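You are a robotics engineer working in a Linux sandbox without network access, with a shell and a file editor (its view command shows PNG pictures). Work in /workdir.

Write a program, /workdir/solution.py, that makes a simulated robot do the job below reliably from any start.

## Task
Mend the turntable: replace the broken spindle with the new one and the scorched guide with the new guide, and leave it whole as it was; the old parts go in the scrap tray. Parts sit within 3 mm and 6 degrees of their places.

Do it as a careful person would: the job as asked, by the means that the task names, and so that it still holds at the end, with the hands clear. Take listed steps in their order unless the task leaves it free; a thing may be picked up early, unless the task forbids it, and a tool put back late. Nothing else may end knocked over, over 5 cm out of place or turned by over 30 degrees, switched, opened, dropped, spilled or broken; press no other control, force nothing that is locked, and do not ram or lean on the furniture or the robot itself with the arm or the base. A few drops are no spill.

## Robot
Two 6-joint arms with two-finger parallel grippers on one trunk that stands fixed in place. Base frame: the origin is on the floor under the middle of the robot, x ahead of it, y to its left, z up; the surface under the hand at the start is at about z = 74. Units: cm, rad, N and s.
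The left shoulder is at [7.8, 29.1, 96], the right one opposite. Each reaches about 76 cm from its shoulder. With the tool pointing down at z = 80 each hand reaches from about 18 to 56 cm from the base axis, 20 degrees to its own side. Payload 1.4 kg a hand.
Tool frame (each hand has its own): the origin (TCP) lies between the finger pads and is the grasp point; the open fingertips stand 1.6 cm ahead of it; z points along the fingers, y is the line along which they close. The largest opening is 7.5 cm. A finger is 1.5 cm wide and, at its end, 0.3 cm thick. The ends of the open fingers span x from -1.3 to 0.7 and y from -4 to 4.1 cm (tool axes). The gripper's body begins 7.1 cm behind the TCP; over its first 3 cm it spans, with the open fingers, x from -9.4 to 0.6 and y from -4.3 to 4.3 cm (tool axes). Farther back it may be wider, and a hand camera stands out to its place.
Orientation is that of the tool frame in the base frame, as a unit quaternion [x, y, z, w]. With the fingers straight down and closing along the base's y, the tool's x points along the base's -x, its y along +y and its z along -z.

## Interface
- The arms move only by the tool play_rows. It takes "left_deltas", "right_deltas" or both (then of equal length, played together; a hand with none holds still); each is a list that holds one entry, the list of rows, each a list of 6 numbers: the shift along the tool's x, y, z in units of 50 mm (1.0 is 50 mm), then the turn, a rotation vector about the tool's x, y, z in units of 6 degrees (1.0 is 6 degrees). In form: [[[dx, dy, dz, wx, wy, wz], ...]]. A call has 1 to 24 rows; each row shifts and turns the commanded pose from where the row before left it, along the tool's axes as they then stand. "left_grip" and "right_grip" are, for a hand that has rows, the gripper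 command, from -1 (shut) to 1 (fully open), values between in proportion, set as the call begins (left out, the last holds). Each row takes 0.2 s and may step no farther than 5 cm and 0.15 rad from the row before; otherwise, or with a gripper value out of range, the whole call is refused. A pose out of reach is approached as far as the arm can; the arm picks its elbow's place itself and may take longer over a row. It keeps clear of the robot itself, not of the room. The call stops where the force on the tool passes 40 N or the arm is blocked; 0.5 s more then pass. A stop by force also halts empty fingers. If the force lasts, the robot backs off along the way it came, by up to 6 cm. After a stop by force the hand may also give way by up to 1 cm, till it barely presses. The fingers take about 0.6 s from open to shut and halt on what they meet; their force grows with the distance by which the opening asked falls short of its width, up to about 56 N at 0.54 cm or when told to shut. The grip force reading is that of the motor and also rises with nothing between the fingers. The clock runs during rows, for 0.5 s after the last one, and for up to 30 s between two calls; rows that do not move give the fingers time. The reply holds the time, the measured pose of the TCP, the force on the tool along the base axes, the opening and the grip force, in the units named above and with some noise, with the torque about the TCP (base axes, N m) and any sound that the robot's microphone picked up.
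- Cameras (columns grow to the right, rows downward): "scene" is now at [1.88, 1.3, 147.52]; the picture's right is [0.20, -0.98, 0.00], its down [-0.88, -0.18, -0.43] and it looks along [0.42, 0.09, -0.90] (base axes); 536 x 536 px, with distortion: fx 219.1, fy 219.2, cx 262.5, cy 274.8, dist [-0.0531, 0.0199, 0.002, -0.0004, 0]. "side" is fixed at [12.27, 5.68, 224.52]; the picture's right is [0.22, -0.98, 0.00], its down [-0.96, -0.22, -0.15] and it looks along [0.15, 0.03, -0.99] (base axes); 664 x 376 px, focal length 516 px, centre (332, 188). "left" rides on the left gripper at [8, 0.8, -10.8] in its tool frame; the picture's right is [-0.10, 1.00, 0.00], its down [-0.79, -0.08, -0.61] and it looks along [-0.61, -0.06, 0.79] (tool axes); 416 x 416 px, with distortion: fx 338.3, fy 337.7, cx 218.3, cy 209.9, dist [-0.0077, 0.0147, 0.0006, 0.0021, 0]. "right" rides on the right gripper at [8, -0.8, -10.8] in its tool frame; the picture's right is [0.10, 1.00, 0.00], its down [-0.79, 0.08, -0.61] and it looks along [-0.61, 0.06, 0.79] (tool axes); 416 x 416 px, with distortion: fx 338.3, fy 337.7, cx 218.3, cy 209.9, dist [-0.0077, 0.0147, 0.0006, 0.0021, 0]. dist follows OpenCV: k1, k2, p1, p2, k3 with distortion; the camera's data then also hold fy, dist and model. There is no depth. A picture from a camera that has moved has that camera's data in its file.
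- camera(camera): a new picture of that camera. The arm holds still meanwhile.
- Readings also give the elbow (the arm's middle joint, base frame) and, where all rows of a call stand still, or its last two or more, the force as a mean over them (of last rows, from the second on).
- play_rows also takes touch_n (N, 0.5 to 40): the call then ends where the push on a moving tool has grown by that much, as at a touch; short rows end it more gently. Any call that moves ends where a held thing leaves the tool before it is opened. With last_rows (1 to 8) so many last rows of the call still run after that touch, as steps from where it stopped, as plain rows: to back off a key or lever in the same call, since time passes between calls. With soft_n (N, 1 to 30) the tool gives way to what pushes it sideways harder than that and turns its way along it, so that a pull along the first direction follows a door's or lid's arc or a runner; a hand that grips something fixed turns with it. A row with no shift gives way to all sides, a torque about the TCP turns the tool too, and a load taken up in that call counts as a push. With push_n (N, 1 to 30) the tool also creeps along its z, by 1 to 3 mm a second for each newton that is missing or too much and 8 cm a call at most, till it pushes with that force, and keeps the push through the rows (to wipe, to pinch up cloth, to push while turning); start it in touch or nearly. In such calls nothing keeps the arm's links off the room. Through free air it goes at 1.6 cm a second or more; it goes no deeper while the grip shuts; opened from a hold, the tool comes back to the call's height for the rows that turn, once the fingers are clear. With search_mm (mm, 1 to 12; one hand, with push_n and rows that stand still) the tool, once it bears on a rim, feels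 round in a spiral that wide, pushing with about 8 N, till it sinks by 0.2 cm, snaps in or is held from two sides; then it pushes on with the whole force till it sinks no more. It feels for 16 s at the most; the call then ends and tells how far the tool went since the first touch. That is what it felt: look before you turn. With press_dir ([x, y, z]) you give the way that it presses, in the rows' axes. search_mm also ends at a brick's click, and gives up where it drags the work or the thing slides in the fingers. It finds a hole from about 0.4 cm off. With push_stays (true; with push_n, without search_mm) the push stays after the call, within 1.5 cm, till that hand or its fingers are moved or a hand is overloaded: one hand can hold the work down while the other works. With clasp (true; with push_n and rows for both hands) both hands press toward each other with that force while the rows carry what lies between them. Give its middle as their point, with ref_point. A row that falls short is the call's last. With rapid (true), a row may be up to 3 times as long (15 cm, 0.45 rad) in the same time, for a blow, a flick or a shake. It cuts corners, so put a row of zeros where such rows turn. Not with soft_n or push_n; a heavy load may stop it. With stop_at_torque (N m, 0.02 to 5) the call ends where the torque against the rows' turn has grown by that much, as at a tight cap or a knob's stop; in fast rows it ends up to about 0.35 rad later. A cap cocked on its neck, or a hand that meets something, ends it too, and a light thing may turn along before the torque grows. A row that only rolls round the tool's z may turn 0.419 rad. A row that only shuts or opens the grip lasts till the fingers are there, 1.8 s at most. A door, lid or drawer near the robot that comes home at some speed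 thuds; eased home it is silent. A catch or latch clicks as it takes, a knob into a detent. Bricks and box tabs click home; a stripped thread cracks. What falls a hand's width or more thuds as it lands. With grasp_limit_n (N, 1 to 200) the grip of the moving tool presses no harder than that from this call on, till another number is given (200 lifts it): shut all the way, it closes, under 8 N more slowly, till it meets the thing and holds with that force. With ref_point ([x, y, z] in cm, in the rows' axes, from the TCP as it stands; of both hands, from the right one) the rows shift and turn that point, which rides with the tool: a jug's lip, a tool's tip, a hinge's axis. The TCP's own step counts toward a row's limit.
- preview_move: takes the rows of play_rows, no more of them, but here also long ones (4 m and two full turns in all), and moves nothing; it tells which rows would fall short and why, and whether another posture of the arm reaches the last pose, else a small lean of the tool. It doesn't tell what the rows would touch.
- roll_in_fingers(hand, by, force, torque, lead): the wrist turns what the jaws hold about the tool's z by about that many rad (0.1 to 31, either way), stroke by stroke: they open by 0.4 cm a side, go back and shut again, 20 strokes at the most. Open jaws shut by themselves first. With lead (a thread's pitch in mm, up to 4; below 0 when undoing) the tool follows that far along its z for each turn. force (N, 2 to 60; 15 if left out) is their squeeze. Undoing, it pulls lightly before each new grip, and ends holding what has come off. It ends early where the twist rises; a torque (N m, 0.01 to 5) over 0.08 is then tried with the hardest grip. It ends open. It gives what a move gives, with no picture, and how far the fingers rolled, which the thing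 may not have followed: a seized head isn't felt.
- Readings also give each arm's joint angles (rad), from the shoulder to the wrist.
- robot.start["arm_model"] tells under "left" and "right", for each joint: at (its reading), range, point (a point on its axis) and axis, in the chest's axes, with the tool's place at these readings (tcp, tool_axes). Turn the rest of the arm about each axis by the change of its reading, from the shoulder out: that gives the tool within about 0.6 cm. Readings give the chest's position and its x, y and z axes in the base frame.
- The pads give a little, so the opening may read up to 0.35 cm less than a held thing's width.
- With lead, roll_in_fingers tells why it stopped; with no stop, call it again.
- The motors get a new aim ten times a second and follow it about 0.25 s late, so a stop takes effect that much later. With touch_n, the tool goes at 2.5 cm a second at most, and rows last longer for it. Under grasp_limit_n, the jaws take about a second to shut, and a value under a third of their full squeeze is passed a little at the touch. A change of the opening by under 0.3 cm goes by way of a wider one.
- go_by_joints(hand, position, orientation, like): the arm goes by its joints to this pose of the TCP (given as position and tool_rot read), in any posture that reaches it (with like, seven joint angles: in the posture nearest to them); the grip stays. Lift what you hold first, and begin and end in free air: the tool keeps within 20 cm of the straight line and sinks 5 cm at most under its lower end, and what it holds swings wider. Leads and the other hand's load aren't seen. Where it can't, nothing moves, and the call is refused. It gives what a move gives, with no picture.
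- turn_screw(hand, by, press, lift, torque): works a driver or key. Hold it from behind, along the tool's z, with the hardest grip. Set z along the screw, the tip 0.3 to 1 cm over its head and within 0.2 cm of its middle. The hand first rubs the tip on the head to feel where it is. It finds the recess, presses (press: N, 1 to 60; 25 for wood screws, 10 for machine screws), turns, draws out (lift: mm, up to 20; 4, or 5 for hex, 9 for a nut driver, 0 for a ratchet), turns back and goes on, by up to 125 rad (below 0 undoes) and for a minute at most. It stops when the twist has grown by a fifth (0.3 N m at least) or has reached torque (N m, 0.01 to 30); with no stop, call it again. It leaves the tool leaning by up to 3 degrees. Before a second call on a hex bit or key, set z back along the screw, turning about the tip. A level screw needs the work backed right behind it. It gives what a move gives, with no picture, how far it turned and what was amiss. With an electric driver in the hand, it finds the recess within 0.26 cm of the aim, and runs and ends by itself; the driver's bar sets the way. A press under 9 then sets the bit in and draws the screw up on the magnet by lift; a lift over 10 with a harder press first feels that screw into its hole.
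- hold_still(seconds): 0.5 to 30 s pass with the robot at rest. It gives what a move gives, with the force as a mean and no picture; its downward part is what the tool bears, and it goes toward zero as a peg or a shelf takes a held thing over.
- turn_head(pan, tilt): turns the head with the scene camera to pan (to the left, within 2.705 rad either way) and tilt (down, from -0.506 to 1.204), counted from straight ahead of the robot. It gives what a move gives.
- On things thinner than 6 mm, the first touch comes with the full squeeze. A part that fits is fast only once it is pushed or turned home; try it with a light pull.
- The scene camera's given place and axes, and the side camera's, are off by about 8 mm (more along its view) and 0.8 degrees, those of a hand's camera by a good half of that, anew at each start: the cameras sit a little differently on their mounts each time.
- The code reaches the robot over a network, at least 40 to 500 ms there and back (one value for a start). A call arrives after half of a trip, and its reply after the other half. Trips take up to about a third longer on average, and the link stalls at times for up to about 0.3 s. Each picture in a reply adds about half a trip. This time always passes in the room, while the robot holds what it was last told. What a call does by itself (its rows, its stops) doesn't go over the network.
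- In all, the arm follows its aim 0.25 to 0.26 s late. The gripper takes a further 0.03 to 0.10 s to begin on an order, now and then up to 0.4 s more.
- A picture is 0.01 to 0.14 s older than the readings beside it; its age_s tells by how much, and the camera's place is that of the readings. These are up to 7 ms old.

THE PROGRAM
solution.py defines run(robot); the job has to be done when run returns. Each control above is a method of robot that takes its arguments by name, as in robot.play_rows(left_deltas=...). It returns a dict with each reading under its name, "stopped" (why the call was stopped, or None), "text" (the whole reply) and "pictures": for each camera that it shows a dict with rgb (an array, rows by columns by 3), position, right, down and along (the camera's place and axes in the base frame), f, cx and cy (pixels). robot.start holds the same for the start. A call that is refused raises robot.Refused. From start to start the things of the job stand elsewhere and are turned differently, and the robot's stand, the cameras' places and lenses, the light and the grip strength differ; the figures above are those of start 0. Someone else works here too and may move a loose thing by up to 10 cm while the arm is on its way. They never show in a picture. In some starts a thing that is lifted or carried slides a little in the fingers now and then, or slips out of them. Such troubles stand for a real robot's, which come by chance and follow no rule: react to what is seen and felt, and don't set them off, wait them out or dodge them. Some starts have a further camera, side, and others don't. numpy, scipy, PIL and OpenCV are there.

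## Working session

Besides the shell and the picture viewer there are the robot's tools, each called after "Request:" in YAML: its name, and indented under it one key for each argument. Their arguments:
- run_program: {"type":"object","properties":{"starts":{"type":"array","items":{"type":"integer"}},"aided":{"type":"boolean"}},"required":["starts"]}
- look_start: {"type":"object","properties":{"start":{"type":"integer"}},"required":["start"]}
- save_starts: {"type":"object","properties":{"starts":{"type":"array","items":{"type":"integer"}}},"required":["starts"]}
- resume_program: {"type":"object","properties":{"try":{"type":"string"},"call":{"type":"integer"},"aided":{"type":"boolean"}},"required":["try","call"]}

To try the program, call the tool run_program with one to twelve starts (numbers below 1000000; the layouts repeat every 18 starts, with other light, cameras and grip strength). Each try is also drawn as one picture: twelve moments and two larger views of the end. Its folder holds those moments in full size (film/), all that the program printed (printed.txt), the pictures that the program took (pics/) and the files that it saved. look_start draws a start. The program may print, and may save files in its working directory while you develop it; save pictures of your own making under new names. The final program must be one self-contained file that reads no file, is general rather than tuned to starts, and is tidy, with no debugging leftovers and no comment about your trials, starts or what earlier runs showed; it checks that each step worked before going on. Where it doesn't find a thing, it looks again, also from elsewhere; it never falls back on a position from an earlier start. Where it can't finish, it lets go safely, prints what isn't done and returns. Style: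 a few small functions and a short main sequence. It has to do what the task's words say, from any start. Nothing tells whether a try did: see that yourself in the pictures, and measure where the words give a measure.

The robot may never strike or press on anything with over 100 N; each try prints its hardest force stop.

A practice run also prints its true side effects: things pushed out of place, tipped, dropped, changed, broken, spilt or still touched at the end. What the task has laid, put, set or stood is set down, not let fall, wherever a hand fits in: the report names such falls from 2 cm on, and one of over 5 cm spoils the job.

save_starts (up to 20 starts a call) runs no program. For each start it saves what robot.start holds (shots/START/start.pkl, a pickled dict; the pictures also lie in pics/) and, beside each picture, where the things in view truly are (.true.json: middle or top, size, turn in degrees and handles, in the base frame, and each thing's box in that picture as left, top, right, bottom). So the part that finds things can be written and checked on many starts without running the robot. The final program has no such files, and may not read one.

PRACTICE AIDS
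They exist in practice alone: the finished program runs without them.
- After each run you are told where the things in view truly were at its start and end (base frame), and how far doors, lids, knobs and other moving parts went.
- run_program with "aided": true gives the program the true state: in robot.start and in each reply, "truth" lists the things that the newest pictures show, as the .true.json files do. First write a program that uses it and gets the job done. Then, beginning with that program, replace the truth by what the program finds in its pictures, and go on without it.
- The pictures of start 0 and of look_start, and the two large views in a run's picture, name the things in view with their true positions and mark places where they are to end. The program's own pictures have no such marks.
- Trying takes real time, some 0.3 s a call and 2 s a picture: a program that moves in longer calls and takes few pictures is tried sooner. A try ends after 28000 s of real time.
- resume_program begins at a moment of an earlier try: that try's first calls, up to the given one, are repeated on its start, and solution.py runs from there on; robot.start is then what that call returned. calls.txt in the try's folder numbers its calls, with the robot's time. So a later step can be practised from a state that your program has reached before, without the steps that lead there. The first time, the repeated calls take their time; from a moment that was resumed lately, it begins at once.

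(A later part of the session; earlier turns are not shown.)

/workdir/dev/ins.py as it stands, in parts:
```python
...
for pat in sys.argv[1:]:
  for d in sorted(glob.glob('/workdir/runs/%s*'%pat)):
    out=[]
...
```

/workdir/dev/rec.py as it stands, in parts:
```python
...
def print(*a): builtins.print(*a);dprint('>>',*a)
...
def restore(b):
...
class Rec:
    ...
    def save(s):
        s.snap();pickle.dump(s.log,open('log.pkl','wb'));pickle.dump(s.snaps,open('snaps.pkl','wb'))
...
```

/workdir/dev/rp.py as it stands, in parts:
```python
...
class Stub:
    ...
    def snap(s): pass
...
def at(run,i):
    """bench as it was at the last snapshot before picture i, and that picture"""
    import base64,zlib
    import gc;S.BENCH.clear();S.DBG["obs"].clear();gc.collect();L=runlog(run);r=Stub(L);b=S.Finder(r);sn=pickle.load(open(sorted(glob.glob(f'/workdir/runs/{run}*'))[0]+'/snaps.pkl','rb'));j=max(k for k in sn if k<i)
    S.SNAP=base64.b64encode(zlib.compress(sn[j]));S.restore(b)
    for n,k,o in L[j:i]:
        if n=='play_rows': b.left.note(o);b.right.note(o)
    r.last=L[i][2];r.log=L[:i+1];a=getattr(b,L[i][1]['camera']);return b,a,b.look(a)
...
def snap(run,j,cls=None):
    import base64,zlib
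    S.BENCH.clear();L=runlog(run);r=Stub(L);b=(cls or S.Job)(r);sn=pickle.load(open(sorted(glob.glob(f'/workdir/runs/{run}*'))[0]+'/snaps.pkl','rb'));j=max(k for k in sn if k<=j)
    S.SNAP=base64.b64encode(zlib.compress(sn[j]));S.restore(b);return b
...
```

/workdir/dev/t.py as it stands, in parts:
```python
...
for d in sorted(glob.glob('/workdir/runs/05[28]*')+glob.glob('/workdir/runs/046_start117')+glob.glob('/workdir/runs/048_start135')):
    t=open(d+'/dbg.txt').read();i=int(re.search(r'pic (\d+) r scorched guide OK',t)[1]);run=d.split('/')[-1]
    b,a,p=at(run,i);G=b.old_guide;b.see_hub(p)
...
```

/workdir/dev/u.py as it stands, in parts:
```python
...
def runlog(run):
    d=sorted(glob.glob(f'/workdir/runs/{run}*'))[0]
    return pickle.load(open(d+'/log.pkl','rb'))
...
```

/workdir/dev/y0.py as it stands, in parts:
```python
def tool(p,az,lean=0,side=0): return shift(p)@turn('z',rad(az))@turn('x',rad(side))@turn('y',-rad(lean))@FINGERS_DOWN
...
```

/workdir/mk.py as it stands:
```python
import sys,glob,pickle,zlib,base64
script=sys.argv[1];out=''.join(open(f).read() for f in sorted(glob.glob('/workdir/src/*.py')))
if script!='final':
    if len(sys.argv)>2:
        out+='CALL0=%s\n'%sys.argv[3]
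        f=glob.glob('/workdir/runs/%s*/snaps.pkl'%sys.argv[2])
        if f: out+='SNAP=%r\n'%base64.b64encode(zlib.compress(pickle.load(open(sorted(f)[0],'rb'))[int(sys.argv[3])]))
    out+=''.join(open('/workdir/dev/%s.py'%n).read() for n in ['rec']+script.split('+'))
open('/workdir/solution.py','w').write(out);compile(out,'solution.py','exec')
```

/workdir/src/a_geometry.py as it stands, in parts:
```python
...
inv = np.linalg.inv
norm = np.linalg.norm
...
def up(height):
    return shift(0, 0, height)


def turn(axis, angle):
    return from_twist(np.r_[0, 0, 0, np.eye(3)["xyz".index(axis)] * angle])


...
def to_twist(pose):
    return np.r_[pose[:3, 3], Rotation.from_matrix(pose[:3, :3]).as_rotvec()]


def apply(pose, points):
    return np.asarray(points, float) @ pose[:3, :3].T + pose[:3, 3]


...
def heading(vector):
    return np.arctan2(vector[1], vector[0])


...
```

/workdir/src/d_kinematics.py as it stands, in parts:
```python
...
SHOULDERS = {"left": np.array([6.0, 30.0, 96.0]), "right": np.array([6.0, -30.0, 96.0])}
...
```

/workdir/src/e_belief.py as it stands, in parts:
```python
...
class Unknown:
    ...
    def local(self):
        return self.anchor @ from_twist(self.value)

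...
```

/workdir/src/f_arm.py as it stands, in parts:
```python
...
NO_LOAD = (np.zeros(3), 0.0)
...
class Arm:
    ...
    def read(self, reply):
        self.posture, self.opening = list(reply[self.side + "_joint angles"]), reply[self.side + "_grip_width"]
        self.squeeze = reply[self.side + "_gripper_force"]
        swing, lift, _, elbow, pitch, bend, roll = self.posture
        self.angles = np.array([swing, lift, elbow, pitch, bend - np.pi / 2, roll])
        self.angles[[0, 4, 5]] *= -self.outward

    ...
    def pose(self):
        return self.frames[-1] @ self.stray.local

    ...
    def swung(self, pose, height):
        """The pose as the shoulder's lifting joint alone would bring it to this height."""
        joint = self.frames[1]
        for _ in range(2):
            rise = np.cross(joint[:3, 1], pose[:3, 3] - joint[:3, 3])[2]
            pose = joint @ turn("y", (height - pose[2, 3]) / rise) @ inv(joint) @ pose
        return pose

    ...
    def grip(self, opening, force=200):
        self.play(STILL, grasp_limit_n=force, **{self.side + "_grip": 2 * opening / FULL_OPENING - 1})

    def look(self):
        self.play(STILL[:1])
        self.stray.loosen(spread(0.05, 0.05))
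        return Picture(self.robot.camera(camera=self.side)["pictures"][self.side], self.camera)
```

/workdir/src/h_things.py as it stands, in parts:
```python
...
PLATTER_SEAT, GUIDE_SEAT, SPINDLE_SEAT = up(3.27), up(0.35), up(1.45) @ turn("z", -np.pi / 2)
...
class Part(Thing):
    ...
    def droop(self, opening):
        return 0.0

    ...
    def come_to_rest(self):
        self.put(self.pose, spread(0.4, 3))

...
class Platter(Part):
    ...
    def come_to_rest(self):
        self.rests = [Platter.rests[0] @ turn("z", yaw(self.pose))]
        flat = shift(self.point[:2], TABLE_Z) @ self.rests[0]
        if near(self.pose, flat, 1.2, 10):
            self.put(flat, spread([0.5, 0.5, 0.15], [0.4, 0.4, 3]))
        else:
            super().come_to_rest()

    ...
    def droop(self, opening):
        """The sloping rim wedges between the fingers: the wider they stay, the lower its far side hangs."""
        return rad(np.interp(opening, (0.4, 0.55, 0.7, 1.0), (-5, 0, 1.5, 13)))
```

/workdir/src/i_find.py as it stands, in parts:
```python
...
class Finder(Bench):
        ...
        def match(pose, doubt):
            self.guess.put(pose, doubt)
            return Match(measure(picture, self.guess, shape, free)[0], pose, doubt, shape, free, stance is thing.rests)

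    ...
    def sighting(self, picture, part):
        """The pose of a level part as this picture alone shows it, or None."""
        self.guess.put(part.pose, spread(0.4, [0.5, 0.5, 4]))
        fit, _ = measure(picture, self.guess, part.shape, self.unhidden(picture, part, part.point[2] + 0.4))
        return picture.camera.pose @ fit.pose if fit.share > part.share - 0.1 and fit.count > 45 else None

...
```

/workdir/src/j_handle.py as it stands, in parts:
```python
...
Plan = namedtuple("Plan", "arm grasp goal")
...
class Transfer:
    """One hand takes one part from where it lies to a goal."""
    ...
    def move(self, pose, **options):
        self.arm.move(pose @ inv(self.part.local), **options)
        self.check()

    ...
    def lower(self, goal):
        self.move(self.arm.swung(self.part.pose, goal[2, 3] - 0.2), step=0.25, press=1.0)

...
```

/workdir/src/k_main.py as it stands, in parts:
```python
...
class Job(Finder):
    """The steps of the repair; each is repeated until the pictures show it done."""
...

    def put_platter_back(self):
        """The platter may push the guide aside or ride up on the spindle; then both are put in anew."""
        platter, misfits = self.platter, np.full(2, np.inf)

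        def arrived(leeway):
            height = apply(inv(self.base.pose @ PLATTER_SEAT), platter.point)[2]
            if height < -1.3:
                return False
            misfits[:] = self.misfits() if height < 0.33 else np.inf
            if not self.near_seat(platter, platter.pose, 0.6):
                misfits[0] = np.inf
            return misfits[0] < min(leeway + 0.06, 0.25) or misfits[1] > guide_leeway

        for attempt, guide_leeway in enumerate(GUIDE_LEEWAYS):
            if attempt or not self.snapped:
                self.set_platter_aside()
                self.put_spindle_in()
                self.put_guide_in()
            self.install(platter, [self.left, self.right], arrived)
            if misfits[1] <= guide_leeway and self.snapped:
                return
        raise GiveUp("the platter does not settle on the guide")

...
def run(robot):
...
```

```bash
cd /workdir/dev && cat > pl.py <<'EOF'
"""platter landings, along/across the arm"""
from rp import *
import re,base64,zlib,sys
S.dprint=lambda *a:None
rows=[]
for pat in sys.argv[1:]:
  for d in sorted(glob.glob('/workdir/runs/%s*'%pat)):
    t=open(d+'/dbg.txt').read()
    if 'put_platter_back' not in t: continue
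    T=t[t.index('===== put_platter_back'):].split('\n');run=d.split('/')[-1];b=snap(run,1e9);sn=pickle.load(open(d+'/snaps.pkl','rb'));n=None;L=runlog(run)
    def load(j): S.SNAP=base64.b64encode(zlib.compress(sn[max(k for k in sn if k<=j)]));S.restore(b)
    for l in T:
        m=re.match(r'#(\d+) t\d+ (\w) to .* w (\S+) 1.0 ',l)
        if m: n=int(m[1]);w=float(m[3])
        if 'MISFIT' in l and n:
            tr=eval(l[l.index('[['):]);load(n-1);P=b.platter;a=P.holder
            if a is None: continue
            hub=np.round((np.array(tr[0][:2])-3)/5)*5+3
            R=S.turn('z',-S.heading(b.base.point-S.SHOULDERS[a.side]))[:3,:3];home=(b.base.pose@S.PLATTER_SEAT)[:3,3]
            land=R@(a.swung(P.pose,home[2])[:3,3]-home);hand=R@(a.pose[:3,3]-P.point);tl=np.degrees(R@P.pose[:3,2]);w0=a.opening
            load(n);low=R@(P.pose[:3,3]-home);loc=P.local;load(n+1);rel=R@((a.pose@loc)[:3,3]-home)
            fin=R[:2,:2]@(np.array(tr[0][:2])-hub);g=R[:2,:2]@(np.array(tr[1][:2])-hub)
            rows.append(np.r_[fin,land[:2],low,rel,tl[:2],w0,np.degrees(S.heading(-hand)),g,np.linalg.norm((b.base.point-S.SHOULDERS[a.side])[:2])])
            print(run[9:].rjust(3),'fin %5.2f %5.2f land %5.2f %5.2f low %5.2f %5.2f %5.2f rel %5.2f %5.2f %5.2f tilt %4.1f %4.1f w %.2f hand %3.0f g %5.2f %5.2f d %.0f'%tuple(rows[-1]));n=None
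R=np.array(rows);np.save('/tmp/pl.npy',R);print('mean',R.mean(0));print('sd',R.std(0));print('corr',np.corrcoef(R.T)[:2])
EOF
python pl.py 045 046 047 052 058 > /tmp/pl.txt; grep " fin" /tmp/pl.txt | sort -k3,3g | awk 'NR%2==0'; tail -4 /tmp/pl.txt
```

```text
127 fin -0.46  0.43 land -0.02 -0.00 low  0.07  0.08  0.58 rel 12.93 -44.89 -70.53 tilt -0.7 -1.5 w 0.78 hand -51 g -0.13 -0.18 d 36
 64 fin -0.24 -0.21 land  0.05 -0.04 low  0.09 -0.10  0.29 rel 19.95 -35.85 -81.31 tilt -1.3 -0.3 w 0.57 hand -16 g -0.17  0.15 d 45
103 fin -0.22 -0.02 land  0.03  0.02 low -0.12  0.01 -0.09 rel 15.68 -36.63 -78.80 tilt -1.7 -0.3 w 0.66 hand -27 g  0.00  0.00 d 43
131 fin -0.20 -0.09 land -0.01 -0.04 low -0.12 -0.18 -0.13 rel  9.06 -34.56 -75.09 tilt -1.2 -0.1 w 0.50 hand -48 g -0.14 -0.01 d 42
118 fin -0.18 -0.08 land -0.04  0.01 low -0.08  0.00 -0.00 rel 13.07 -33.69 -84.63 tilt -1.3 -0.0 w 0.56 hand -17 g  0.00  0.00 d 45
123 fin -0.17 -0.11 land -0.01 -0.03 low -0.07 -0.05 -0.15 rel 14.29 -40.70 -79.27 tilt -1.0  0.5 w 0.55 hand -26 g -0.11 -0.19 d 50
142 fin -0.17 -0.10 land  0.02 -0.05 low -0.08 -0.14  0.07 rel -2.76 -26.36 -83.69 tilt -1.8 -0.1 w 0.46 hand -51 g -0.09 -0.05 d 36
111 fin -0.16 -0.12 land -0.09 -0.09 low -0.23 -0.12 -0.15 rel 25.51 -24.10 -80.67 tilt -1.2  0.3 w 0.48 hand  -3 g -0.14  0.02 d 45
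104 fin -0.14  0.02 land  0.01  0.03 low -0.01  0.06 -0.09 rel  1.57 -36.33 -80.95 tilt -1.0  0.5 w 0.47 hand -44 g  0.08  0.06 d 46
113 fin -0.14 -0.01 land  0.04  0.00 low -0.11 -0.11 -0.16 rel 10.68 -35.06 -74.41 tilt -1.7 -0.6 w 0.54 hand -48 g -0.08  0.06 d 42
156 fin -0.14  0.01 land -0.00  0.02 low -0.11 -0.01  0.01 rel 24.21 -38.45 -77.70 tilt -1.5 -0.1 w 0.42 hand -17 g -0.14  0.01 d 55
167 fin -0.14 -0.01 land  0.01 -0.06 low -0.13 -0.21 -0.14 rel -0.72 -35.78 -74.94 tilt -1.2 -0.3 w 0.54 hand -68 g -0.14 -0.01 d 42
 64 fin -0.13  0.05 land -0.01  0.03 low -0.09  0.00 -0.21 rel 16.42 -37.02 -82.24 tilt -1.0  0.7 w 0.68 hand -16 g -0.09 -0.04 d 45
133 fin -0.13  0.05 land -0.03 -0.04 low -0.04 -0.07 -0.04 rel -1.72 -30.43 -85.76 tilt -0.3 -0.2 w 0.42 hand -34 g -0.09 -0.04 d 41
 43 fin -0.12  0.27 land -0.06 -0.03 low  0.10 -0.10  0.43 rel 16.45 -45.99 -72.75 tilt -1.2  0.2 w 0.62 hand -36 g -0.05 -0.13 d 41
106 fin -0.09 -0.05 land -0.02  0.04 low -0.06 -0.02  0.01 rel -2.70 -27.45 -83.39 tilt -1.6 -0.1 w 0.49 hand -50 g -0.09 -0.05 d 35
113 fin -0.08  0.06 land -0.01 -0.02 low -0.06 -0.09 -0.11 rel -1.64 -35.85 -74.91 tilt -1.6 -0.4 w 0.54 hand -69 g -0.14 -0.01 d 42
146 fin -0.08 -0.05 land -0.01 -0.04 low -0.07 -0.07 -0.08 rel -2.68 -41.19 -81.20 tilt -1.0  0.2 w 0.50 hand -47 g  0.00  0.00 d 50
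132 fin -0.07  0.08 land -0.02  0.02 low  0.00 -0.01 -0.06 rel 25.10 -33.21 -76.60 tilt -1.4  0.0 w 0.50 hand -18 g -0.07  0.08 d 48
153 fin -0.07 -0.07 land -0.02 -0.06 low -0.05 -0.21  0.03 rel  2.44 -45.29 -73.94 tilt -1.5 -0.5 w 0.50 hand -55 g -0.14 -0.15 d 52
158 fin -0.06  0.08 land -0.04 -0.00 low -0.06 -0.00 -0.03 rel 22.21 -27.69 -81.58 tilt -1.5  0.1 w 0.42 hand  -3 g  0.14 -0.02 d 46
110 fin -0.05  0.08 land  0.01 -0.01 low  0.03 -0.05  0.09 rel -16.14 -39.04 -80.52 tilt -1.1 -0.7 w 0.52 hand -66 g -0.08 -0.05 d 50
121 fin -0.04 -0.14 land  0.05  0.01 low -0.00 -0.14 -0.07 rel 11.46 -33.85 -81.50 tilt -1.5 -0.5 w 0.53 hand -28 g  0.00  0.00 d 43
155 fin -0.03 -0.14 land  0.03  0.01 low -0.01 -0.14 -0.04 rel 11.38 -33.19 -81.64 tilt -1.7 -0.7 w 0.54 hand -29 g  0.00  0.00 d 43
126 fin  0.00  0.00 land  0.01 -0.03 low  0.00 -0.03 -0.04 rel  4.82 -34.07 -79.77 tilt -1.8 -0.0 w 0.59 hand -45 g  0.06 -0.08 d 39
144 fin  0.00  0.00 land  0.03  0.02 low -0.03 -0.09 -0.12 rel  3.74 -31.73 -80.70 tilt -1.2 -0.8 w 0.55 hand -45 g -0.03 -0.14 d 39
153 fin  0.00  0.00 land  0.01 -0.01 low -0.02 -0.13 -0.00 rel  2.74 -44.92 -74.14 tilt -1.3 -0.5 w 0.50 hand -55 g -0.14 -0.15 d 52
172 fin  0.00  0.00 land  0.01 -0.06 low -0.03 -0.08 -0.14 rel -12.68 -33.20 -84.93 tilt -1.4 -0.0 w 0.54 hand -57 g -0.05 -0.13 d 44
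148 fin  0.01  0.14 land -0.01  0.01 low -0.04 -0.11  0.05 rel -4.26 -47.50 -75.80 tilt -1.3 -0.1 w 0.48 hand -58 g -0.01 -0.14 d 56
122 fin  0.02  0.14 land -0.05  0.00 low -0.03 -0.01  0.02 rel -10.21 -37.88 -79.04 tilt -1.3 -0.5 w 0.56 hand -65 g  0.12 -0.16 d 46
172 fin  0.02  0.22 land  0.03  0.02 low  0.05 -0.08  0.04 rel -23.55 -28.22 -84.12 tilt -1.5 -0.5 w 0.57 hand -78 g  0.09  0.04 d 44
159 fin  0.03  0.14 land  0.02 -0.06 low  0.01 -0.05 -0.00 rel -15.14 -39.58 -79.71 tilt -1.4 -0.3 w 0.55 hand -67 g -0.08 -0.05 d 50
116 fin  0.08 -0.06 land -0.01 -0.02 low -0.09  0.07 -0.20 rel 32.08 -26.59 -73.89 tilt -1.2  0.4 w 0.47 hand -10 g  0.01 -0.14 d 49
128 fin  0.14 -0.03 land -0.02 -0.01 low  0.07 -0.14  0.45 rel -3.91 -42.10 -81.24 tilt -1.1 -0.7 w 0.53 hand -44 g  0.00  0.00 d 50
115 fin  0.17 -0.14 land  0.03 -0.03 low  0.06 -0.01  0.08 rel  0.70 -30.68 -85.66 tilt -1.7 -0.0 w 0.44 hand -34 g  0.00  0.00 d 41
151 fin  0.17 -0.14 land -0.00 -0.06 low -0.02 -0.06 -0.14 rel -0.21 -29.95 -85.79 tilt -1.5 -0.3 w 0.43 hand -35 g  0.04 -0.09 d 41
172 fin  0.18  0.08 land  0.01 -0.04 low -0.03 -0.05  0.02 rel 20.37 -46.84 -77.29 tilt -1.7  0.7 w 0.51 hand   2 g  0.18  0.08 d 44
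112 fin  0.22  0.06 land -0.02 -0.07 low -0.04 -0.09  0.01 rel 36.89 -26.46 -77.55 tilt -1.5 -0.2 w 0.42 hand   2 g  0.14 -0.01 d 56
154 fin  0.26 -0.11 land  0.03  0.03 low  0.05  0.03 -0.09 rel 10.21 -33.87 -85.29 tilt -1.7  0.7 w 0.49 hand -18 g  0.13 -0.05 d 45
122 fin  0.28 -0.05 land -0.00 -0.05 low  0.04 -0.09 -0.11 rel 25.99 -28.89 -79.71 tilt -1.9  0.4 w 0.49 hand  -4 g  0.14 -0.02 d 46
110 fin  0.31  0.08 land -0.01 -0.05 low -0.07 -0.12  0.03 rel 27.81 -31.98 -80.35 tilt -1.8 -0.2 w 0.52 hand  -7 g  0.14 -0.03 d 50
148 fin  0.36  0.05 land  0.05  0.02 low  0.00  0.02 -0.07 rel 41.02 -29.95 -73.76 tilt -1.9  0.7 w 0.52 hand   4 g  0.07 -0.07 d 56
147 fin  0.42 -0.06 land  0.01 -0.01 low -0.01 -0.09  0.03 rel 28.10 -25.73 -79.51 tilt -2.2  0.1 w 0.48 hand  -2 g  0.00  0.00 d 45
mean [ -0.02  -0.     0.    -0.02  -0.03  -0.06  -0.01   8.95 -33.43 -79.93  -1.41  -0.22   0.51 -35.02  -0.03  -0.03  45.24]
sd [ 0.17  0.12  0.03  0.03  0.07  0.07  0.14 15.82  6.23  4.25  0.39  0.46  0.06 22.91  0.1   0.09  5.53]
corr [[ 1.   -0.07  0.39  0.    0.38  0.05 -0.2   0.22  0.14  0.02 -0.5   0.35 -0.32  0.3   0.58 -0.06  0.4 ]
 [-0.07  1.   -0.23  0.16  0.28  0.37  0.43 -0.03 -0.27  0.29  0.2  -0.07  0.25 -0.12  0.1   0.05  0.13]]
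```

```bash
cd /workdir && grep -A60 "===== put_platter_back" runs/052_start147/dbg.txt | grep -B3 -A4 " 1.0  $" | cut -c1-160 | head -9; cat > dev/z1.py <<'EOF'
def main(r):
    b=Job(r);restore(b);part=b.platter;arm=part.holder
    g=min(part.grasps,key=lambda g:norm(to_twist(part.local@g.tool)*[1,1,1,5,5,5]))
    T=Transfer(b,part,Plan(arm,g,b.base.pose@PLATTER_SEAT));T.droop=-np.sign(g.tool[:2,1]@g.tool[:2,3])*part.droop(arm.opening)
    def show(s):
        p=b.look(b.right);q=b.sighting(p,part);t=[t for t in p.truth if t['name']==part.name][0]
        print(s,t['centre'],t['tilt'],apply(inv(b.base.pose),q[:3,3]),'hand',apply(inv(b.base.pose),arm.pose[:3,3]),arm.opening)
    show('hover');T.lower(T.goal);show('low');pose=arm.pose
    part.come_to_rest();arm.load=NO_LOAD;arm.move(pose,press=0);show('rest')
    arm.grip(1.2);show('1.2');arm.grip(2.4);show('2.4');arm.move(pose@up(-2.5),step=.6);show('back');arm.move(up(3)@pose@up(-3.5),step=.6);show('up')
EOF
```

```text
#299 t649 l to [33.1 10.3 82.6] err [-0.05 -0.05  0.  ] [-0.1  0.1 -0.1] trim 4 Fz -6.4 w 0.48   
#300 t650 l to [33.1 10.3 82.6] err [-0.05 -0.05  0.  ] [-0.  -0.  -0.1] trim 4 Fz -5.8 w 0.48   
#301 t652 l to [33.1 10.3 82.6] err [-0.   -0.01 -0.03] [ 0.  0. -0.] trim 4 Fz -5.1 w 0.48   
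#302 t655 l to [32.8 10.5 81.8] err [-0.   -0.08  0.1 ] [-0.4 -0.1  0. ] trim 4 Fz -1.2 w 0.47 1.0  
#303 t658 l to [32.8 10.4 81.9] err [-0.17  0.12 -0.1 ] [0.3 0.5 0.1] trim 5 Fz 1.5 w 0.42 0  
#305 t665 l to [31.  10.9 87.9] err [-0.01  0.04 -0.04] [0.3 0.4 0.2] trim 8 Fz 0.5 w 2.42   
#306 t670 l to [32. 42. 97.] err [ 0.13 -0.06  0.11] [ 0.  -0.1 -0.3] trim 9 Fz -0.9 w 2.42   
   pic 308 r new spindle OK 0.63/69 chi 0 [42.36  2.93 80.65] yaw -89.7 tilt 0.6 rel [0.04 0.   1.63] TRUE [43.0, 2.8, 79.0] -90.0 0
```

```bash
cd /workdir && python mk.py z1 052_start147 301 && echo built
```

```text
built
```

Request:
resume_program:
  try: "052_start147"
  call: 301
  aided: true

```text
start 147: the program ran to its end; ended at 684 s after 22 calls; force stops 0; side effects: none; picture: runs/059_start147/film.png
truly, at the start (base frame, cm): new guide middle [42.5, 36.9, 74.7], turned -68.0 degrees; glass platter middle [43.0, 3.0, 81.1], turned -90.0 degrees; new spindle middle [28.1, -14.2, 75.4], turned -11.0 degrees; scorched guide middle [43.0, 3.0, 79.2], turned -40.0 degrees; scrap top [49.5, -29.0, 74.4], turned -90.0 degrees; drilled block middle [31.5, -22.0, 74.8], turned -90.0 degrees; scrap tray middle [49.5, -29.0, 75.5], turned -90.0 degrees; first new guide wheel middle [45.5, 29.4, 74.7], turned to -0.0 degrees (shut 0.0, open 360.0)
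truly, at the end (base frame, cm): new guide middle [43.0, 3.0, 79.2], turned -39.0 degrees; glass platter middle [43.1, 2.8, 81.1], turned -91.0 degrees; new spindle middle [43.0, 2.8, 79.0], turned -90.0 degrees; broken spindle middle [50.9, -29.4, 75.8], turned -91.0 degrees; scorched guide middle [49.7, -28.7, 75.1], turned -45.0 degrees; scrap top [49.5, -29.0, 74.4], turned -90.0 degrees; drilled block middle [31.5, -22.0, 74.8], turned -90.0 degrees; third scorched guide wheel middle [42.0, -30.9, 75.1], turned to -12.5 degrees (shut 0.0, open 360.0); scrap tray middle [49.5, -29.0, 75.5], turned -90.0 degrees; leaflet middle [76.2, 15.5, 87.3], turned -80.0 degrees
truly, parts that move: first new guide wheel turns from 0 (shut) to 360 (open) degrees: -0 at the start, -0.1 to 1.3 on the way, 1.3 at the end; third scorched guide wheel turns from 0 (shut) to 360 (open) degrees: -12.5 at the start, -12.5 to -12.5 on the way, -12.5 at the end
hover [43.3, 2.8, 82.0] 3 [ 0.14 -0.26  4.11] hand [-9.25  7.39  3.6 ] 0.48
low [43.1, 2.9, 81.2] 2 [ 0.   -0.1   3.41] hand [-9.52  7.48  2.95] 0.47
rest [42.8, 3.0, 81.3] 3 [-0.35  0.07  3.54] hand [-9.71  7.62  2.84] 0.42
1.2 [43.1, 2.8, 81.1] 0 [ 0.09 -0.2   3.21] hand [-9.48  7.43  3.01] 1.23
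2.4 [43.1, 2.8, 81.1] 0 [ 0.19 -0.28  3.21] hand [-9.58  7.51  2.95] 2.42
back [43.1, 2.8, 81.1] 0 [ 0.17 -0.27  3.28] hand [-10.87   7.86   4.94] 2.42
up [43.1, 2.8, 81.1] 0 [ 0.16 -0.27  3.29] hand [-11.32   8.15   8.89] 2.42
```

```bash
cd /workdir && python - <<'EOF'
s=open('dev/z1.py').read()
i=s.index("    part.come_to_rest()")
open('dev/z1.py','w').write(s[:i]+'''    part.come_to_rest();arm.load=NO_LOAD;arm.move(pose,press=0,left_grip=2*2.4/7.5-1);show('rest')
    arm.move(pose@up(-2.5),up(3)@pose@up(-3.5),step=.6);show('up')
''')
EOF
python mk.py z1 052_start147 301 && echo built; for r in 052_start148 052_start154 058_start157 058_start156; do grep -A90 "===== put_platter_back" runs/$r/dbg.txt | grep " 1.0  $" | head -1 | cut -c1-20; done
```

```text
built
#296 t524 l to [38. 
#418 t762 l to [37.9
#346 t740 l to [36.4
#307 t642 l to [41.5
```

Request:
resume_program:
  try: "052_start147"
  call: 301
  aided: true

```text
start 147: the program ran to its end; ended at 673 s after 13 calls; force stops 0; side effects: none; picture: runs/060_start147/film.png
truly, at the start (base frame, cm): new guide middle [42.5, 36.9, 74.7], turned -68.0 degrees; glass platter middle [43.0, 3.0, 81.1], turned -90.0 degrees; new spindle middle [28.1, -14.2, 75.4], turned -11.0 degrees; scorched guide middle [43.0, 3.0, 79.2], turned -40.0 degrees; scrap top [49.5, -29.0, 74.4], turned -90.0 degrees; drilled block middle [31.5, -22.0, 74.8], turned -90.0 degrees; scrap tray middle [49.5, -29.0, 75.5], turned -90.0 degrees; first new guide wheel middle [45.5, 29.4, 74.7], turned to -0.0 degrees (shut 0.0, open 360.0)
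truly, at the end (base frame, cm): new guide middle [43.0, 3.0, 79.2], turned -39.0 degrees; glass platter middle [43.4, 2.7, 81.1], turned -91.0 degrees; broken spindle middle [50.9, -29.4, 75.8], turned -91.0 degrees; scorched guide middle [49.7, -28.7, 75.1], turned -45.0 degrees; scrap top [49.5, -29.0, 74.4], turned -90.0 degrees; drilled block middle [31.5, -22.0, 74.8], turned -90.0 degrees; third scorched guide wheel middle [42.0, -30.9, 75.1], turned to -12.5 degrees (shut 0.0, open 360.0); scrap tray middle [49.5, -29.0, 75.5], turned -90.0 degrees; leaflet middle [76.2, 15.5, 87.3], turned -80.0 degrees
truly, parts that move: first new guide wheel turns from 0 (shut) to 360 (open) degrees: -0 at the start, -0.3 to 1.3 on the way, -0.3 at the end; third new guide wheel turns from 0 (shut) to 360 (open) degrees: 0.9 at the start, -6.6 to 0.9 on the way, -6.6 at the end; third scorched guide wheel turns from 0 (shut) to 360 (open) degrees: -12.5 at the start, -12.5 to -12.5 on the way, -12.5 at the end
hover [43.3, 2.8, 82.0] 3 [ 0.14 -0.26  4.12] hand [-9.25  7.39  3.6 ] 0.48
low [43.1, 2.9, 81.2] 2 [ 0.01 -0.08  3.43] hand [-9.48  7.5   3.01] 0.47
rest [43.4, 2.7, 81.1] 0 [ 0.34 -0.24  3.18] hand [-9.5   7.45  3.02] 2.37
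up [43.4, 2.7, 81.1] 0 [ 0.38 -0.28  3.3 ] hand [-11.31   8.19   8.8 ] 2.37
```

```bash
cd /workdir && python - <<'EOF'
s=open('dev/z1.py').read()
i=s.index("    part.come_to_rest()")
open('dev/z1.py','w').write(s[:i]+'''    print((T.goal@inv(part.local))[2,3]-pose[2,3])
    part.come_to_rest();arm.load=NO_LOAD;arm.move(up(0.25)@pose,press=0,left_grip=-1,grasp_limit_n=10);show('rest')
    arm.grip(2.4);show('2.4')
    arm.move(pose@up(-2.5),up(3)@pose@up(-3.5),step=.6);show('up')
''')
EOF
python mk.py z1 052_start147 301 && echo built
```

```text
built
```

Request:
resume_program:
  try: "052_start147"
  call: 301
  aided: true

```text
start 147: the program ran to its end; ended at 676 s after 16 calls; force stops 0; side effects: none; picture: runs/061_start147/film.png
truly, at the start (base frame, cm): new guide middle [42.5, 36.9, 74.7], turned -68.0 degrees; glass platter middle [43.0, 3.0, 81.1], turned -90.0 degrees; new spindle middle [28.1, -14.2, 75.4], turned -11.0 degrees; scorched guide middle [43.0, 3.0, 79.2], turned -40.0 degrees; scrap top [49.5, -29.0, 74.4], turned -90.0 degrees; drilled block middle [31.5, -22.0, 74.8], turned -90.0 degrees; scrap tray middle [49.5, -29.0, 75.5], turned -90.0 degrees; first new guide wheel middle [45.5, 29.4, 74.7], turned to -0.0 degrees (shut 0.0, open 360.0)
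truly, at the end (base frame, cm): new guide middle [42.8, 3.0, 79.2], turned -40.0 degrees; glass platter middle [43.1, 2.9, 81.1], turned -91.0 degrees; broken spindle middle [50.9, -29.4, 75.8], turned -91.0 degrees; scorched guide middle [49.7, -28.7, 75.1], turned -45.0 degrees; scrap top [49.5, -29.0, 74.4], turned -90.0 degrees; drilled block middle [31.5, -22.0, 74.8], turned -90.0 degrees; third scorched guide wheel middle [42.0, -30.9, 75.1], turned to -12.5 degrees (shut 0.0, open 360.0); scrap tray middle [49.5, -29.0, 75.5], turned -90.0 degrees; leaflet middle [76.2, 15.5, 87.3], turned -80.0 degrees
truly, parts that move: first new guide wheel turns from 0 (shut) to 360 (open) degrees: -0 at the start, -0 to 6.8 on the way, 6.8 at the end; third new guide wheel turns from 0 (shut) to 360 (open) degrees: 0.9 at the start, -0.9 to 1 on the way, 1 at the end; third scorched guide wheel turns from 0 (shut) to 360 (open) degrees: -12.5 at the start, -12.5 to -12.5 on the way, -12.5 at the end
hover [43.3, 2.8, 82.0] 3 [ 0.14 -0.26  4.12] hand [-9.25  7.39  3.6 ] 0.48
low [43.1, 2.9, 81.2] 2 [ 0.01 -0.08  3.43] hand [-9.48  7.5   3.01] 0.47
0.18284468983029
rest [43.1, 2.9, 81.1] 0 [ 0.04 -0.12  3.22] hand [-9.39  7.41  3.28] 0.55
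2.4 [43.1, 2.9, 81.1] 0 [ 0.04 -0.11  3.17] hand [-9.47  7.47  3.29] 2.44
up [43.1, 2.9, 81.1] 0 [ 0.1  -0.19  3.3 ] hand [-11.44   8.23   8.8 ] 2.44
```

```bash
cd /workdir && ls && wc -l src/* && cat mk.py && cat dev/z1.py
```

```text
dbg.txt
dev
mk.py
pics
runs
shots
solution.py
src
start0
v
   17 src/0_head.py
   84 src/a_geometry.py
  229 src/b_fit.py
  101 src/c_shapes.py
   61 src/d_kinematics.py
  109 src/e_belief.py
  197 src/f_arm.py
  145 src/g_bench.py
  246 src/h_things.py
  197 src/i_find.py
  273 src/j_handle.py
  200 src/k_main.py
 1859 total
import sys,glob,pickle,zlib,base64
script=sys.argv[1];out=''.join(open(f).read() for f in sorted(glob.glob('/workdir/src/*.py')))
if script!='final':
    if len(sys.argv)>2:
        out+='CALL0=%s\n'%sys.argv[3]
        f=glob.glob('/workdir/runs/%s*/snaps.pkl'%sys.argv[2])
        if f: out+='SNAP=%r\n'%base64.b64encode(zlib.compress(pickle.load(open(sorted(f)[0],'rb'))[int(sys.argv[3])]))
    out+=''.join(open('/workdir/dev/%s.py'%n).read() for n in ['rec']+script.split('+'))
open('/workdir/solution.py','w').write(out);compile(out,'solution.py','exec')
def main(r):
    b=Job(r);restore(b);part=b.platter;arm=part.holder
    g=min(part.grasps,key=lambda g:norm(to_twist(part.local@g.tool)*[1,1,1,5,5,5]))
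    T=Transfer(b,part,Plan(arm,g,b.base.pose@PLATTER_SEAT));T.droop=-np.sign(g.tool[:2,1]@g.tool[:2,3])*part.droop(arm.opening)
    def show(s):
        p=b.look(b.right);q=b.sighting(p,part);t=[t for t in p.truth if t['name']==part.name][0]
        print(s,t['centre'],t['tilt'],apply(inv(b.base.pose),q[:3,3]),'hand',apply(inv(b.base.pose),arm.pose[:3,3]),arm.opening)
    show('hover');T.lower(T.goal);show('low');pose=arm.pose
    print((T.goal@inv(part.local))[2,3]-pose[2,3])
    part.come_to_rest();arm.load=NO_LOAD;arm.move(up(0.25)@pose,press=0,left_grip=-1,grasp_limit_n=10);show('rest')
    arm.grip(2.4);show('2.4')
    arm.move(pose@up(-2.5),up(3)@pose@up(-3.5),step=.6);show('up')
```

```bash
cd /workdir && cat src/j_handle*
```

```text
# ---------------------------------------------------------------- picking and placing

LEAST_ROOM, HAND_MARGIN = 0.12, 1.3
SLIDES = (([0.05, 0.03, 0.05], [0.3, 0.6, 0.15]), ([0.3, 0.1, 0.3], [3, 6, 1]), ([0.6, 0.2, 0.6], [8, 18, 5]))
RUBS = [0.27 * UP] + [apply(turn("z", rad(155 * k)), [0.3 + 0.035 * k, 0, 0.27]) for k in range(12)]
Plan = namedtuple("Plan", "arm grasp goal")


class Retry(Exception):
    """A step did not work and is to be begun again."""


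def need(condition, trouble):
    if not condition:
        raise Retry(trouble)


def in_fingers(tool, cm, degrees):
    """Doubt about a part's pose, given along and about the axes of the tool that holds it."""
    slopes = adjoint(tool @ shift(PAD))
    return slopes @ spread(cm, degrees) @ slopes.T


def hand_fits(bench, arm, part, pose, grasp, margin):
    """Whether the open hand has room at a part with this pose; toward the fingertips it needs less."""
    tool = pose @ grasp.tool
    hand = bench.arm_balls(arm, tool, hand_balls(grasp.opening))
    hand[:, 3] += np.minimum(0.1 * norm(hand[:, :3] - tool[:3, 3], axis=1), margin) - 0.35
    blocks_view = "holder" not in part.watchers and arm.outward * (tool[1, 3] - bench.base.point[1]) < -3
    return not blocks_view and bench.gap(arm, hand, [part, bench.other(arm)]) > 0


def carrying_way(bench, part, plan):
    """Balls for the arm and its load at each pose of a free way from the part to its goal; empty if none."""
    hand = np.r_[hand_balls(plan.grasp.widths[1]), placed(inv(plan.grasp.tool), part.balls)]
    start, end = (up(part.lift) @ pose @ plan.grasp.tool for pose in (part.pose, plan.goal))
    way = bench.route(plan.arm, start, end, hand, [part, bench.other(plan.arm)])
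    stations = [up(-part.lift) @ start, *way, up(-part.lift) @ end, up(3) @ end] if way else []
    return [bench.arm_balls(plan.arm, pose, hand) for pose in plan.arm.path(stations, 5.0)]


def watching_posts(bench, part, plan):
    """Poses from which the other hand's camera sees the part over the base, clear of the way that it comes."""
    helper, point, distance = bench.other(plan.arm), bench.base.point + UP, part.distance + 4
    way = np.concatenate(carrying_way(bench, part, plan))
    holder = bench.arm_balls(plan.arm, plan.goal @ plan.grasp.tool, hand_balls(0))
    present = [helper.pose] if faces(helper, point, distance) else []
    for view in chain(present, bench.viewpoints(helper, point, distance, 62)):
        eye = apply(view, helper.mount[:3, 3])
        edges = apply(plan.goal, part.rim(apply(inv(plan.goal), eye)))
        rays = apply(inv(view @ helper.mount), edges + UP)
        if ((np.abs(rays[:, :2]) < 0.58 * rays[:, 2:]).all() and in_sight(eye, edges, holder) > 55
                and in_sight(eye, point[None], holder) and clearance(bench.arm_balls(helper, view), way) > 4):
            yield view


def ways_to_hold(bench, part, pose, goals, arms, margin=HAND_MARGIN):
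    """Arms and grasps that suit the pose and a goal: first those that leave the joints room and have not failed."""
    options = []
    turns = [norm(to_twist(inv(pose) @ goal)[3:]) for goal in goals]
    for (rank, arm), grasp in product(enumerate(arms), part.grasps):
        room = min(arm.room(pose @ grasp.tool), 0.5)
        if room > LEAST_ROOM and hand_fits(bench, arm, part, pose, grasp, margin):
            cost = grasp.cost + 0.2 * rank + 0.15 * sum(near(pose @ grasp.tool, tool, 5, 30) for tool in part.failed)
            for goal, angle in zip(goals, turns):
                least = min(room, arm.room(goal @ grasp.tool))
                if least > LEAST_ROOM:
                    options.append((cost + 0.02 * angle - least, Plan(arm, grasp, goal)))
    plans = (plan for _, plan in sorted(options, key=lambda option: option[0]))
    return (plan for plan in plans if hand_fits(bench, plan.arm, part, plan.goal, plan.grasp, margin))


def make_plan(bench, part, goals, arms, margin=HAND_MARGIN):
    plans = islice(ways_to_hold(bench, part, part.pose, goals, arms, margin), 30)
    return next((plan for plan in plans if carrying_way(bench, part, plan)), None)


class Transfer:
    """One hand takes one part from where it lies to a goal."""

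    def __init__(self, bench, part, plan):
        self.bench, self.part, self.plan = bench, part, plan
        self.origin, self.droop, self.begun = part.pose, 0.0, False
        self.arm, self.grasp, self.goal = plan
        self.helper, self.free_trim = bench.other(self.arm), self.arm.trim
        self.watchers = [self.arm if role == "holder" else self.helper for role in part.watchers]

    def holds(self):
        least, most = self.grasp.widths
        return self.part.holder is self.arm and least < self.arm.opening < most and self.arm.squeeze > 8

    def check(self):
        """Makes sure that the part is still held, and follows how it hangs."""
        need(self.holds(), "it is not between the fingers")
        part, tool, before = self.part, self.grasp.tool, self.droop
        self.droop = -np.sign(tool[:2, 1] @ tool[:2, 3]) * part.droop(self.arm.opening)
        part.anchor = shift(PAD) @ turn("x", self.droop - before) @ shift(-PAD) @ part.anchor

    def post_helper(self):
        bench, helper = self.bench, self.helper
        posts = islice(watching_posts(bench, self.part, self.plan), 6 if helper in self.watchers else 0)
        if any(near(helper.pose, post, 0.01, 0.1) or bench.travel(helper, post) for post in posts):
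            bench.see_hub(bench.look(helper))
        else:
            bench.park(helper)

    def reach(self):
        """Brings the open fingers round the part, looking on the way whether it is still there."""
        bench, arm, part, tool = self.bench, self.arm, self.part, self.grasp.tool
        arm.grip(self.grasp.opening)
        need(bench.travel(arm, part.pose @ tool @ up(-4.5)), "there is no way to it")
        for back in (1.8, 0):
            need(arm not in self.watchers or bench.see(bench.look(arm), part), "it has been moved")
            self.begun = True
            arm.settle(part.pose @ tool @ up(-back), 0.2, tries=3, step=0.6)
        need(near(arm.pose, part.pose @ tool, 0.6, 3), "the hand is blocked")

    def shut(self):
        """Shuts the fingers; their opening tells if they have gone too deep or not deep enough, and they try anew."""
        arm, part, (least, most) = self.arm, self.part, self.part.snug
        arm.grip(0, part.force)
        for _ in range(4):
            if self.grasp.widths[0] < arm.opening < least:
                part.anchor = up(-0.22) @ part.anchor
            elif arm.opening > min(self.grasp.widths[1], most):
                part.anchor, least = up(0.35 if arm.opening > 1 else 0.18) @ part.anchor, 0
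            else:
                return
            arm.grip(self.grasp.opening)
            arm.settle(part.pose @ self.grasp.tool, 0.1, tries=2, step=0.6)
            arm.grip(0, part.force)

    def pick(self):
        arm, part, tool = self.arm, self.part, self.grasp.tool
        self.reach()
        self.origin, self.free_trim = part.pose, arm.trim
        self.shut()
        start, opening = arm.pose, arm.opening
        caught = from_twist(to_twist(inv(start) @ part.pose @ tool) * [1, 0, 1, 0, 1, 0])
        part.put(start @ caught @ inv(tool), in_fingers(tool, [0.3, 0.1, 0.25], [3, 3, 1.3 if part.weight else 3]), arm)
        self.check()
        arm.load = (apply(part.local, -1.5 * UP), part.weight)
        for height in (0.6 * part.lift,) * bool(part.weight) + tuple(part.lift + np.arange(3)):
            self.move(up(height) @ self.origin, step=0.4)
            need(not part.weight or arm.opening < opening + 0.09, "it sags in the fingers")
            if height >= part.lift and part.point[2] > self.origin[2, 3] + part.lift - 1:
                return
        raise Retry("it does not come loose")

    def watch(self, picture):
        """Sees how the part sits in the fingers, allowing for a slide if it is not where it was."""
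        before = self.bench.belief.covariance.copy()
        for cm, degrees in SLIDES:
            self.part.loosen(in_fingers(inv(self.part.local), cm, degrees))
            if self.bench.see(picture, self.part):
                return True
        self.bench.belief.covariance = before
        return False

    def glance(self):
        if self.arm in self.watchers:
            self.watch(self.bench.look(self.arm))

    def move(self, pose, **options):
        self.arm.move(pose @ inv(self.part.local), **options)
        self.check()

    def carry(self, pose):
        arrived = self.bench.travel(self.arm, pose @ inv(self.part.local), 1.5 if self.part.weight else 2.0)
        self.check()
        need(arrived, "its way is blocked")

    def steer(self, goal):
        """Holds the part where the shoulder can swing it down onto the goal while the other joints stick."""
        arm, part, goal = self.arm, self.part, goal @ self.part.foot
        for _ in range(8):
            foot = part.pose @ part.foot
            hover, landing = arm.swung(goal, goal[2, 3] + part.hover), arm.swung(foot, goal[2, 3])
            if near(landing, goal, 0.07, 1.5) and near(foot, hover, 0.35, 3):
                return
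            pose = (arm.nudged(foot, hover[:3, 3]) if near(landing, goal, 0.6, 1.4) else hover) @ inv(part.foot)
            need(arm.room(pose @ inv(part.local)) > 0.02, "it sits askew in the fingers")
            self.move(pose, step=0.5)

    def align(self, seat):
        """Steers the part over its seat on the base by pictures that show both."""
        bench, seen = self.bench, 0
        for looker in islice(cycle(self.watchers[::-1]), 6):
            picture = bench.look(looker)
            bench.see_hub(picture)
            if self.watch(picture):
                seen += 1
                self.steer(up(self.part.entry) @ bench.base.pose @ seat)
            if seen == 3:
                break
        need(seen, "it is not to be seen in the fingers")

    def lower(self, goal):
        self.move(self.arm.swung(self.part.pose, goal[2, 3] - 0.2), step=0.25, press=1.0)

    def set_down(self, goal):
        self.carry(up(self.part.lift) @ goal)
        self.glance()
        self.move(self.arm.swung(goal, goal[2, 3] + 1.2), step=0.5)
        self.lower(goal)

    def press_home(self, home):
        """Rubs a part to and fro in its hole till it sinks onto the shaft, then presses it till it snaps on."""
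        arm, part = self.arm, self.part

        def sinks(offset, force=None):
            foot = arm.nudged(part.pose @ part.foot, (home @ part.foot)[:3, 3] + offset)
            self.move(foot @ inv(part.foot), step=0.2, press=force)
            return part.point[2] < home[2, 3] + 0.5

        if any(map(sinks, RUBS)):
            for force in (4, 8, 13):
                if not sinks(0, force) or self.bench.snapped:
                    return

    def insert(self, seat):
        """Tells whether the part has gone home; if not, it is lifted off again."""
        arm, part = self.arm, self.part
        self.align(seat)
        home = self.bench.base.pose @ seat
        self.lower(up(part.entry) @ home)
        if part.entry:
            self.press_home(home)
        if near(part.pose, home, 0.5 if part.entry else 0.7, 8):
            return True
        self.move(arm.nudged(part.pose, np.r_[part.point[:2], home[2, 3] + part.entry + part.hover]), step=0.25)
        return False

    def release(self):
        """Lets the support take the part over, opens the fingers and draws them away."""
        arm, part, pose = self.arm, self.part, self.arm.pose
        if part.holder:
            part.fallen = not self.holds()
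            part.come_to_rest()
            if part.fallen and norm(part.point[:2] - self.origin[:2, 3]) < 2:
                part.put(self.origin, LOOSE)
        if arm.load[1] or part.entry:
            arm.load, arm.trim = NO_LOAD, self.free_trim
            arm.move(pose, press=0)
        arm.grip(self.grasp.opening)
        arm.move(pose @ up(-2.5), up(3) @ pose @ up(-3.5), step=0.6)
        self.begun = False

    def let_go(self):
        """Puts a part that is still held back where it was taken from, and frees the hand."""
        if self.holds():
            with suppress(Retry):
                self.set_down(self.origin)
        if self.begun:
            self.release()

    def lay(self):
        self.bench.park(self.helper)
        self.pick()
        self.glance()
        self.set_down(self.goal)
        self.release()

    def fit(self):
        seat = min(self.part.seats, key=lambda seat: norm(to_twist(inv(self.goal) @ self.bench.base.pose @ seat)))
        self.post_helper()
        self.pick()
        self.glance()
        self.carry(up(self.part.lift) @ self.goal)
        need(any(self.insert(seat) for _ in range(6)), "it does not go home")
        self.release()
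```

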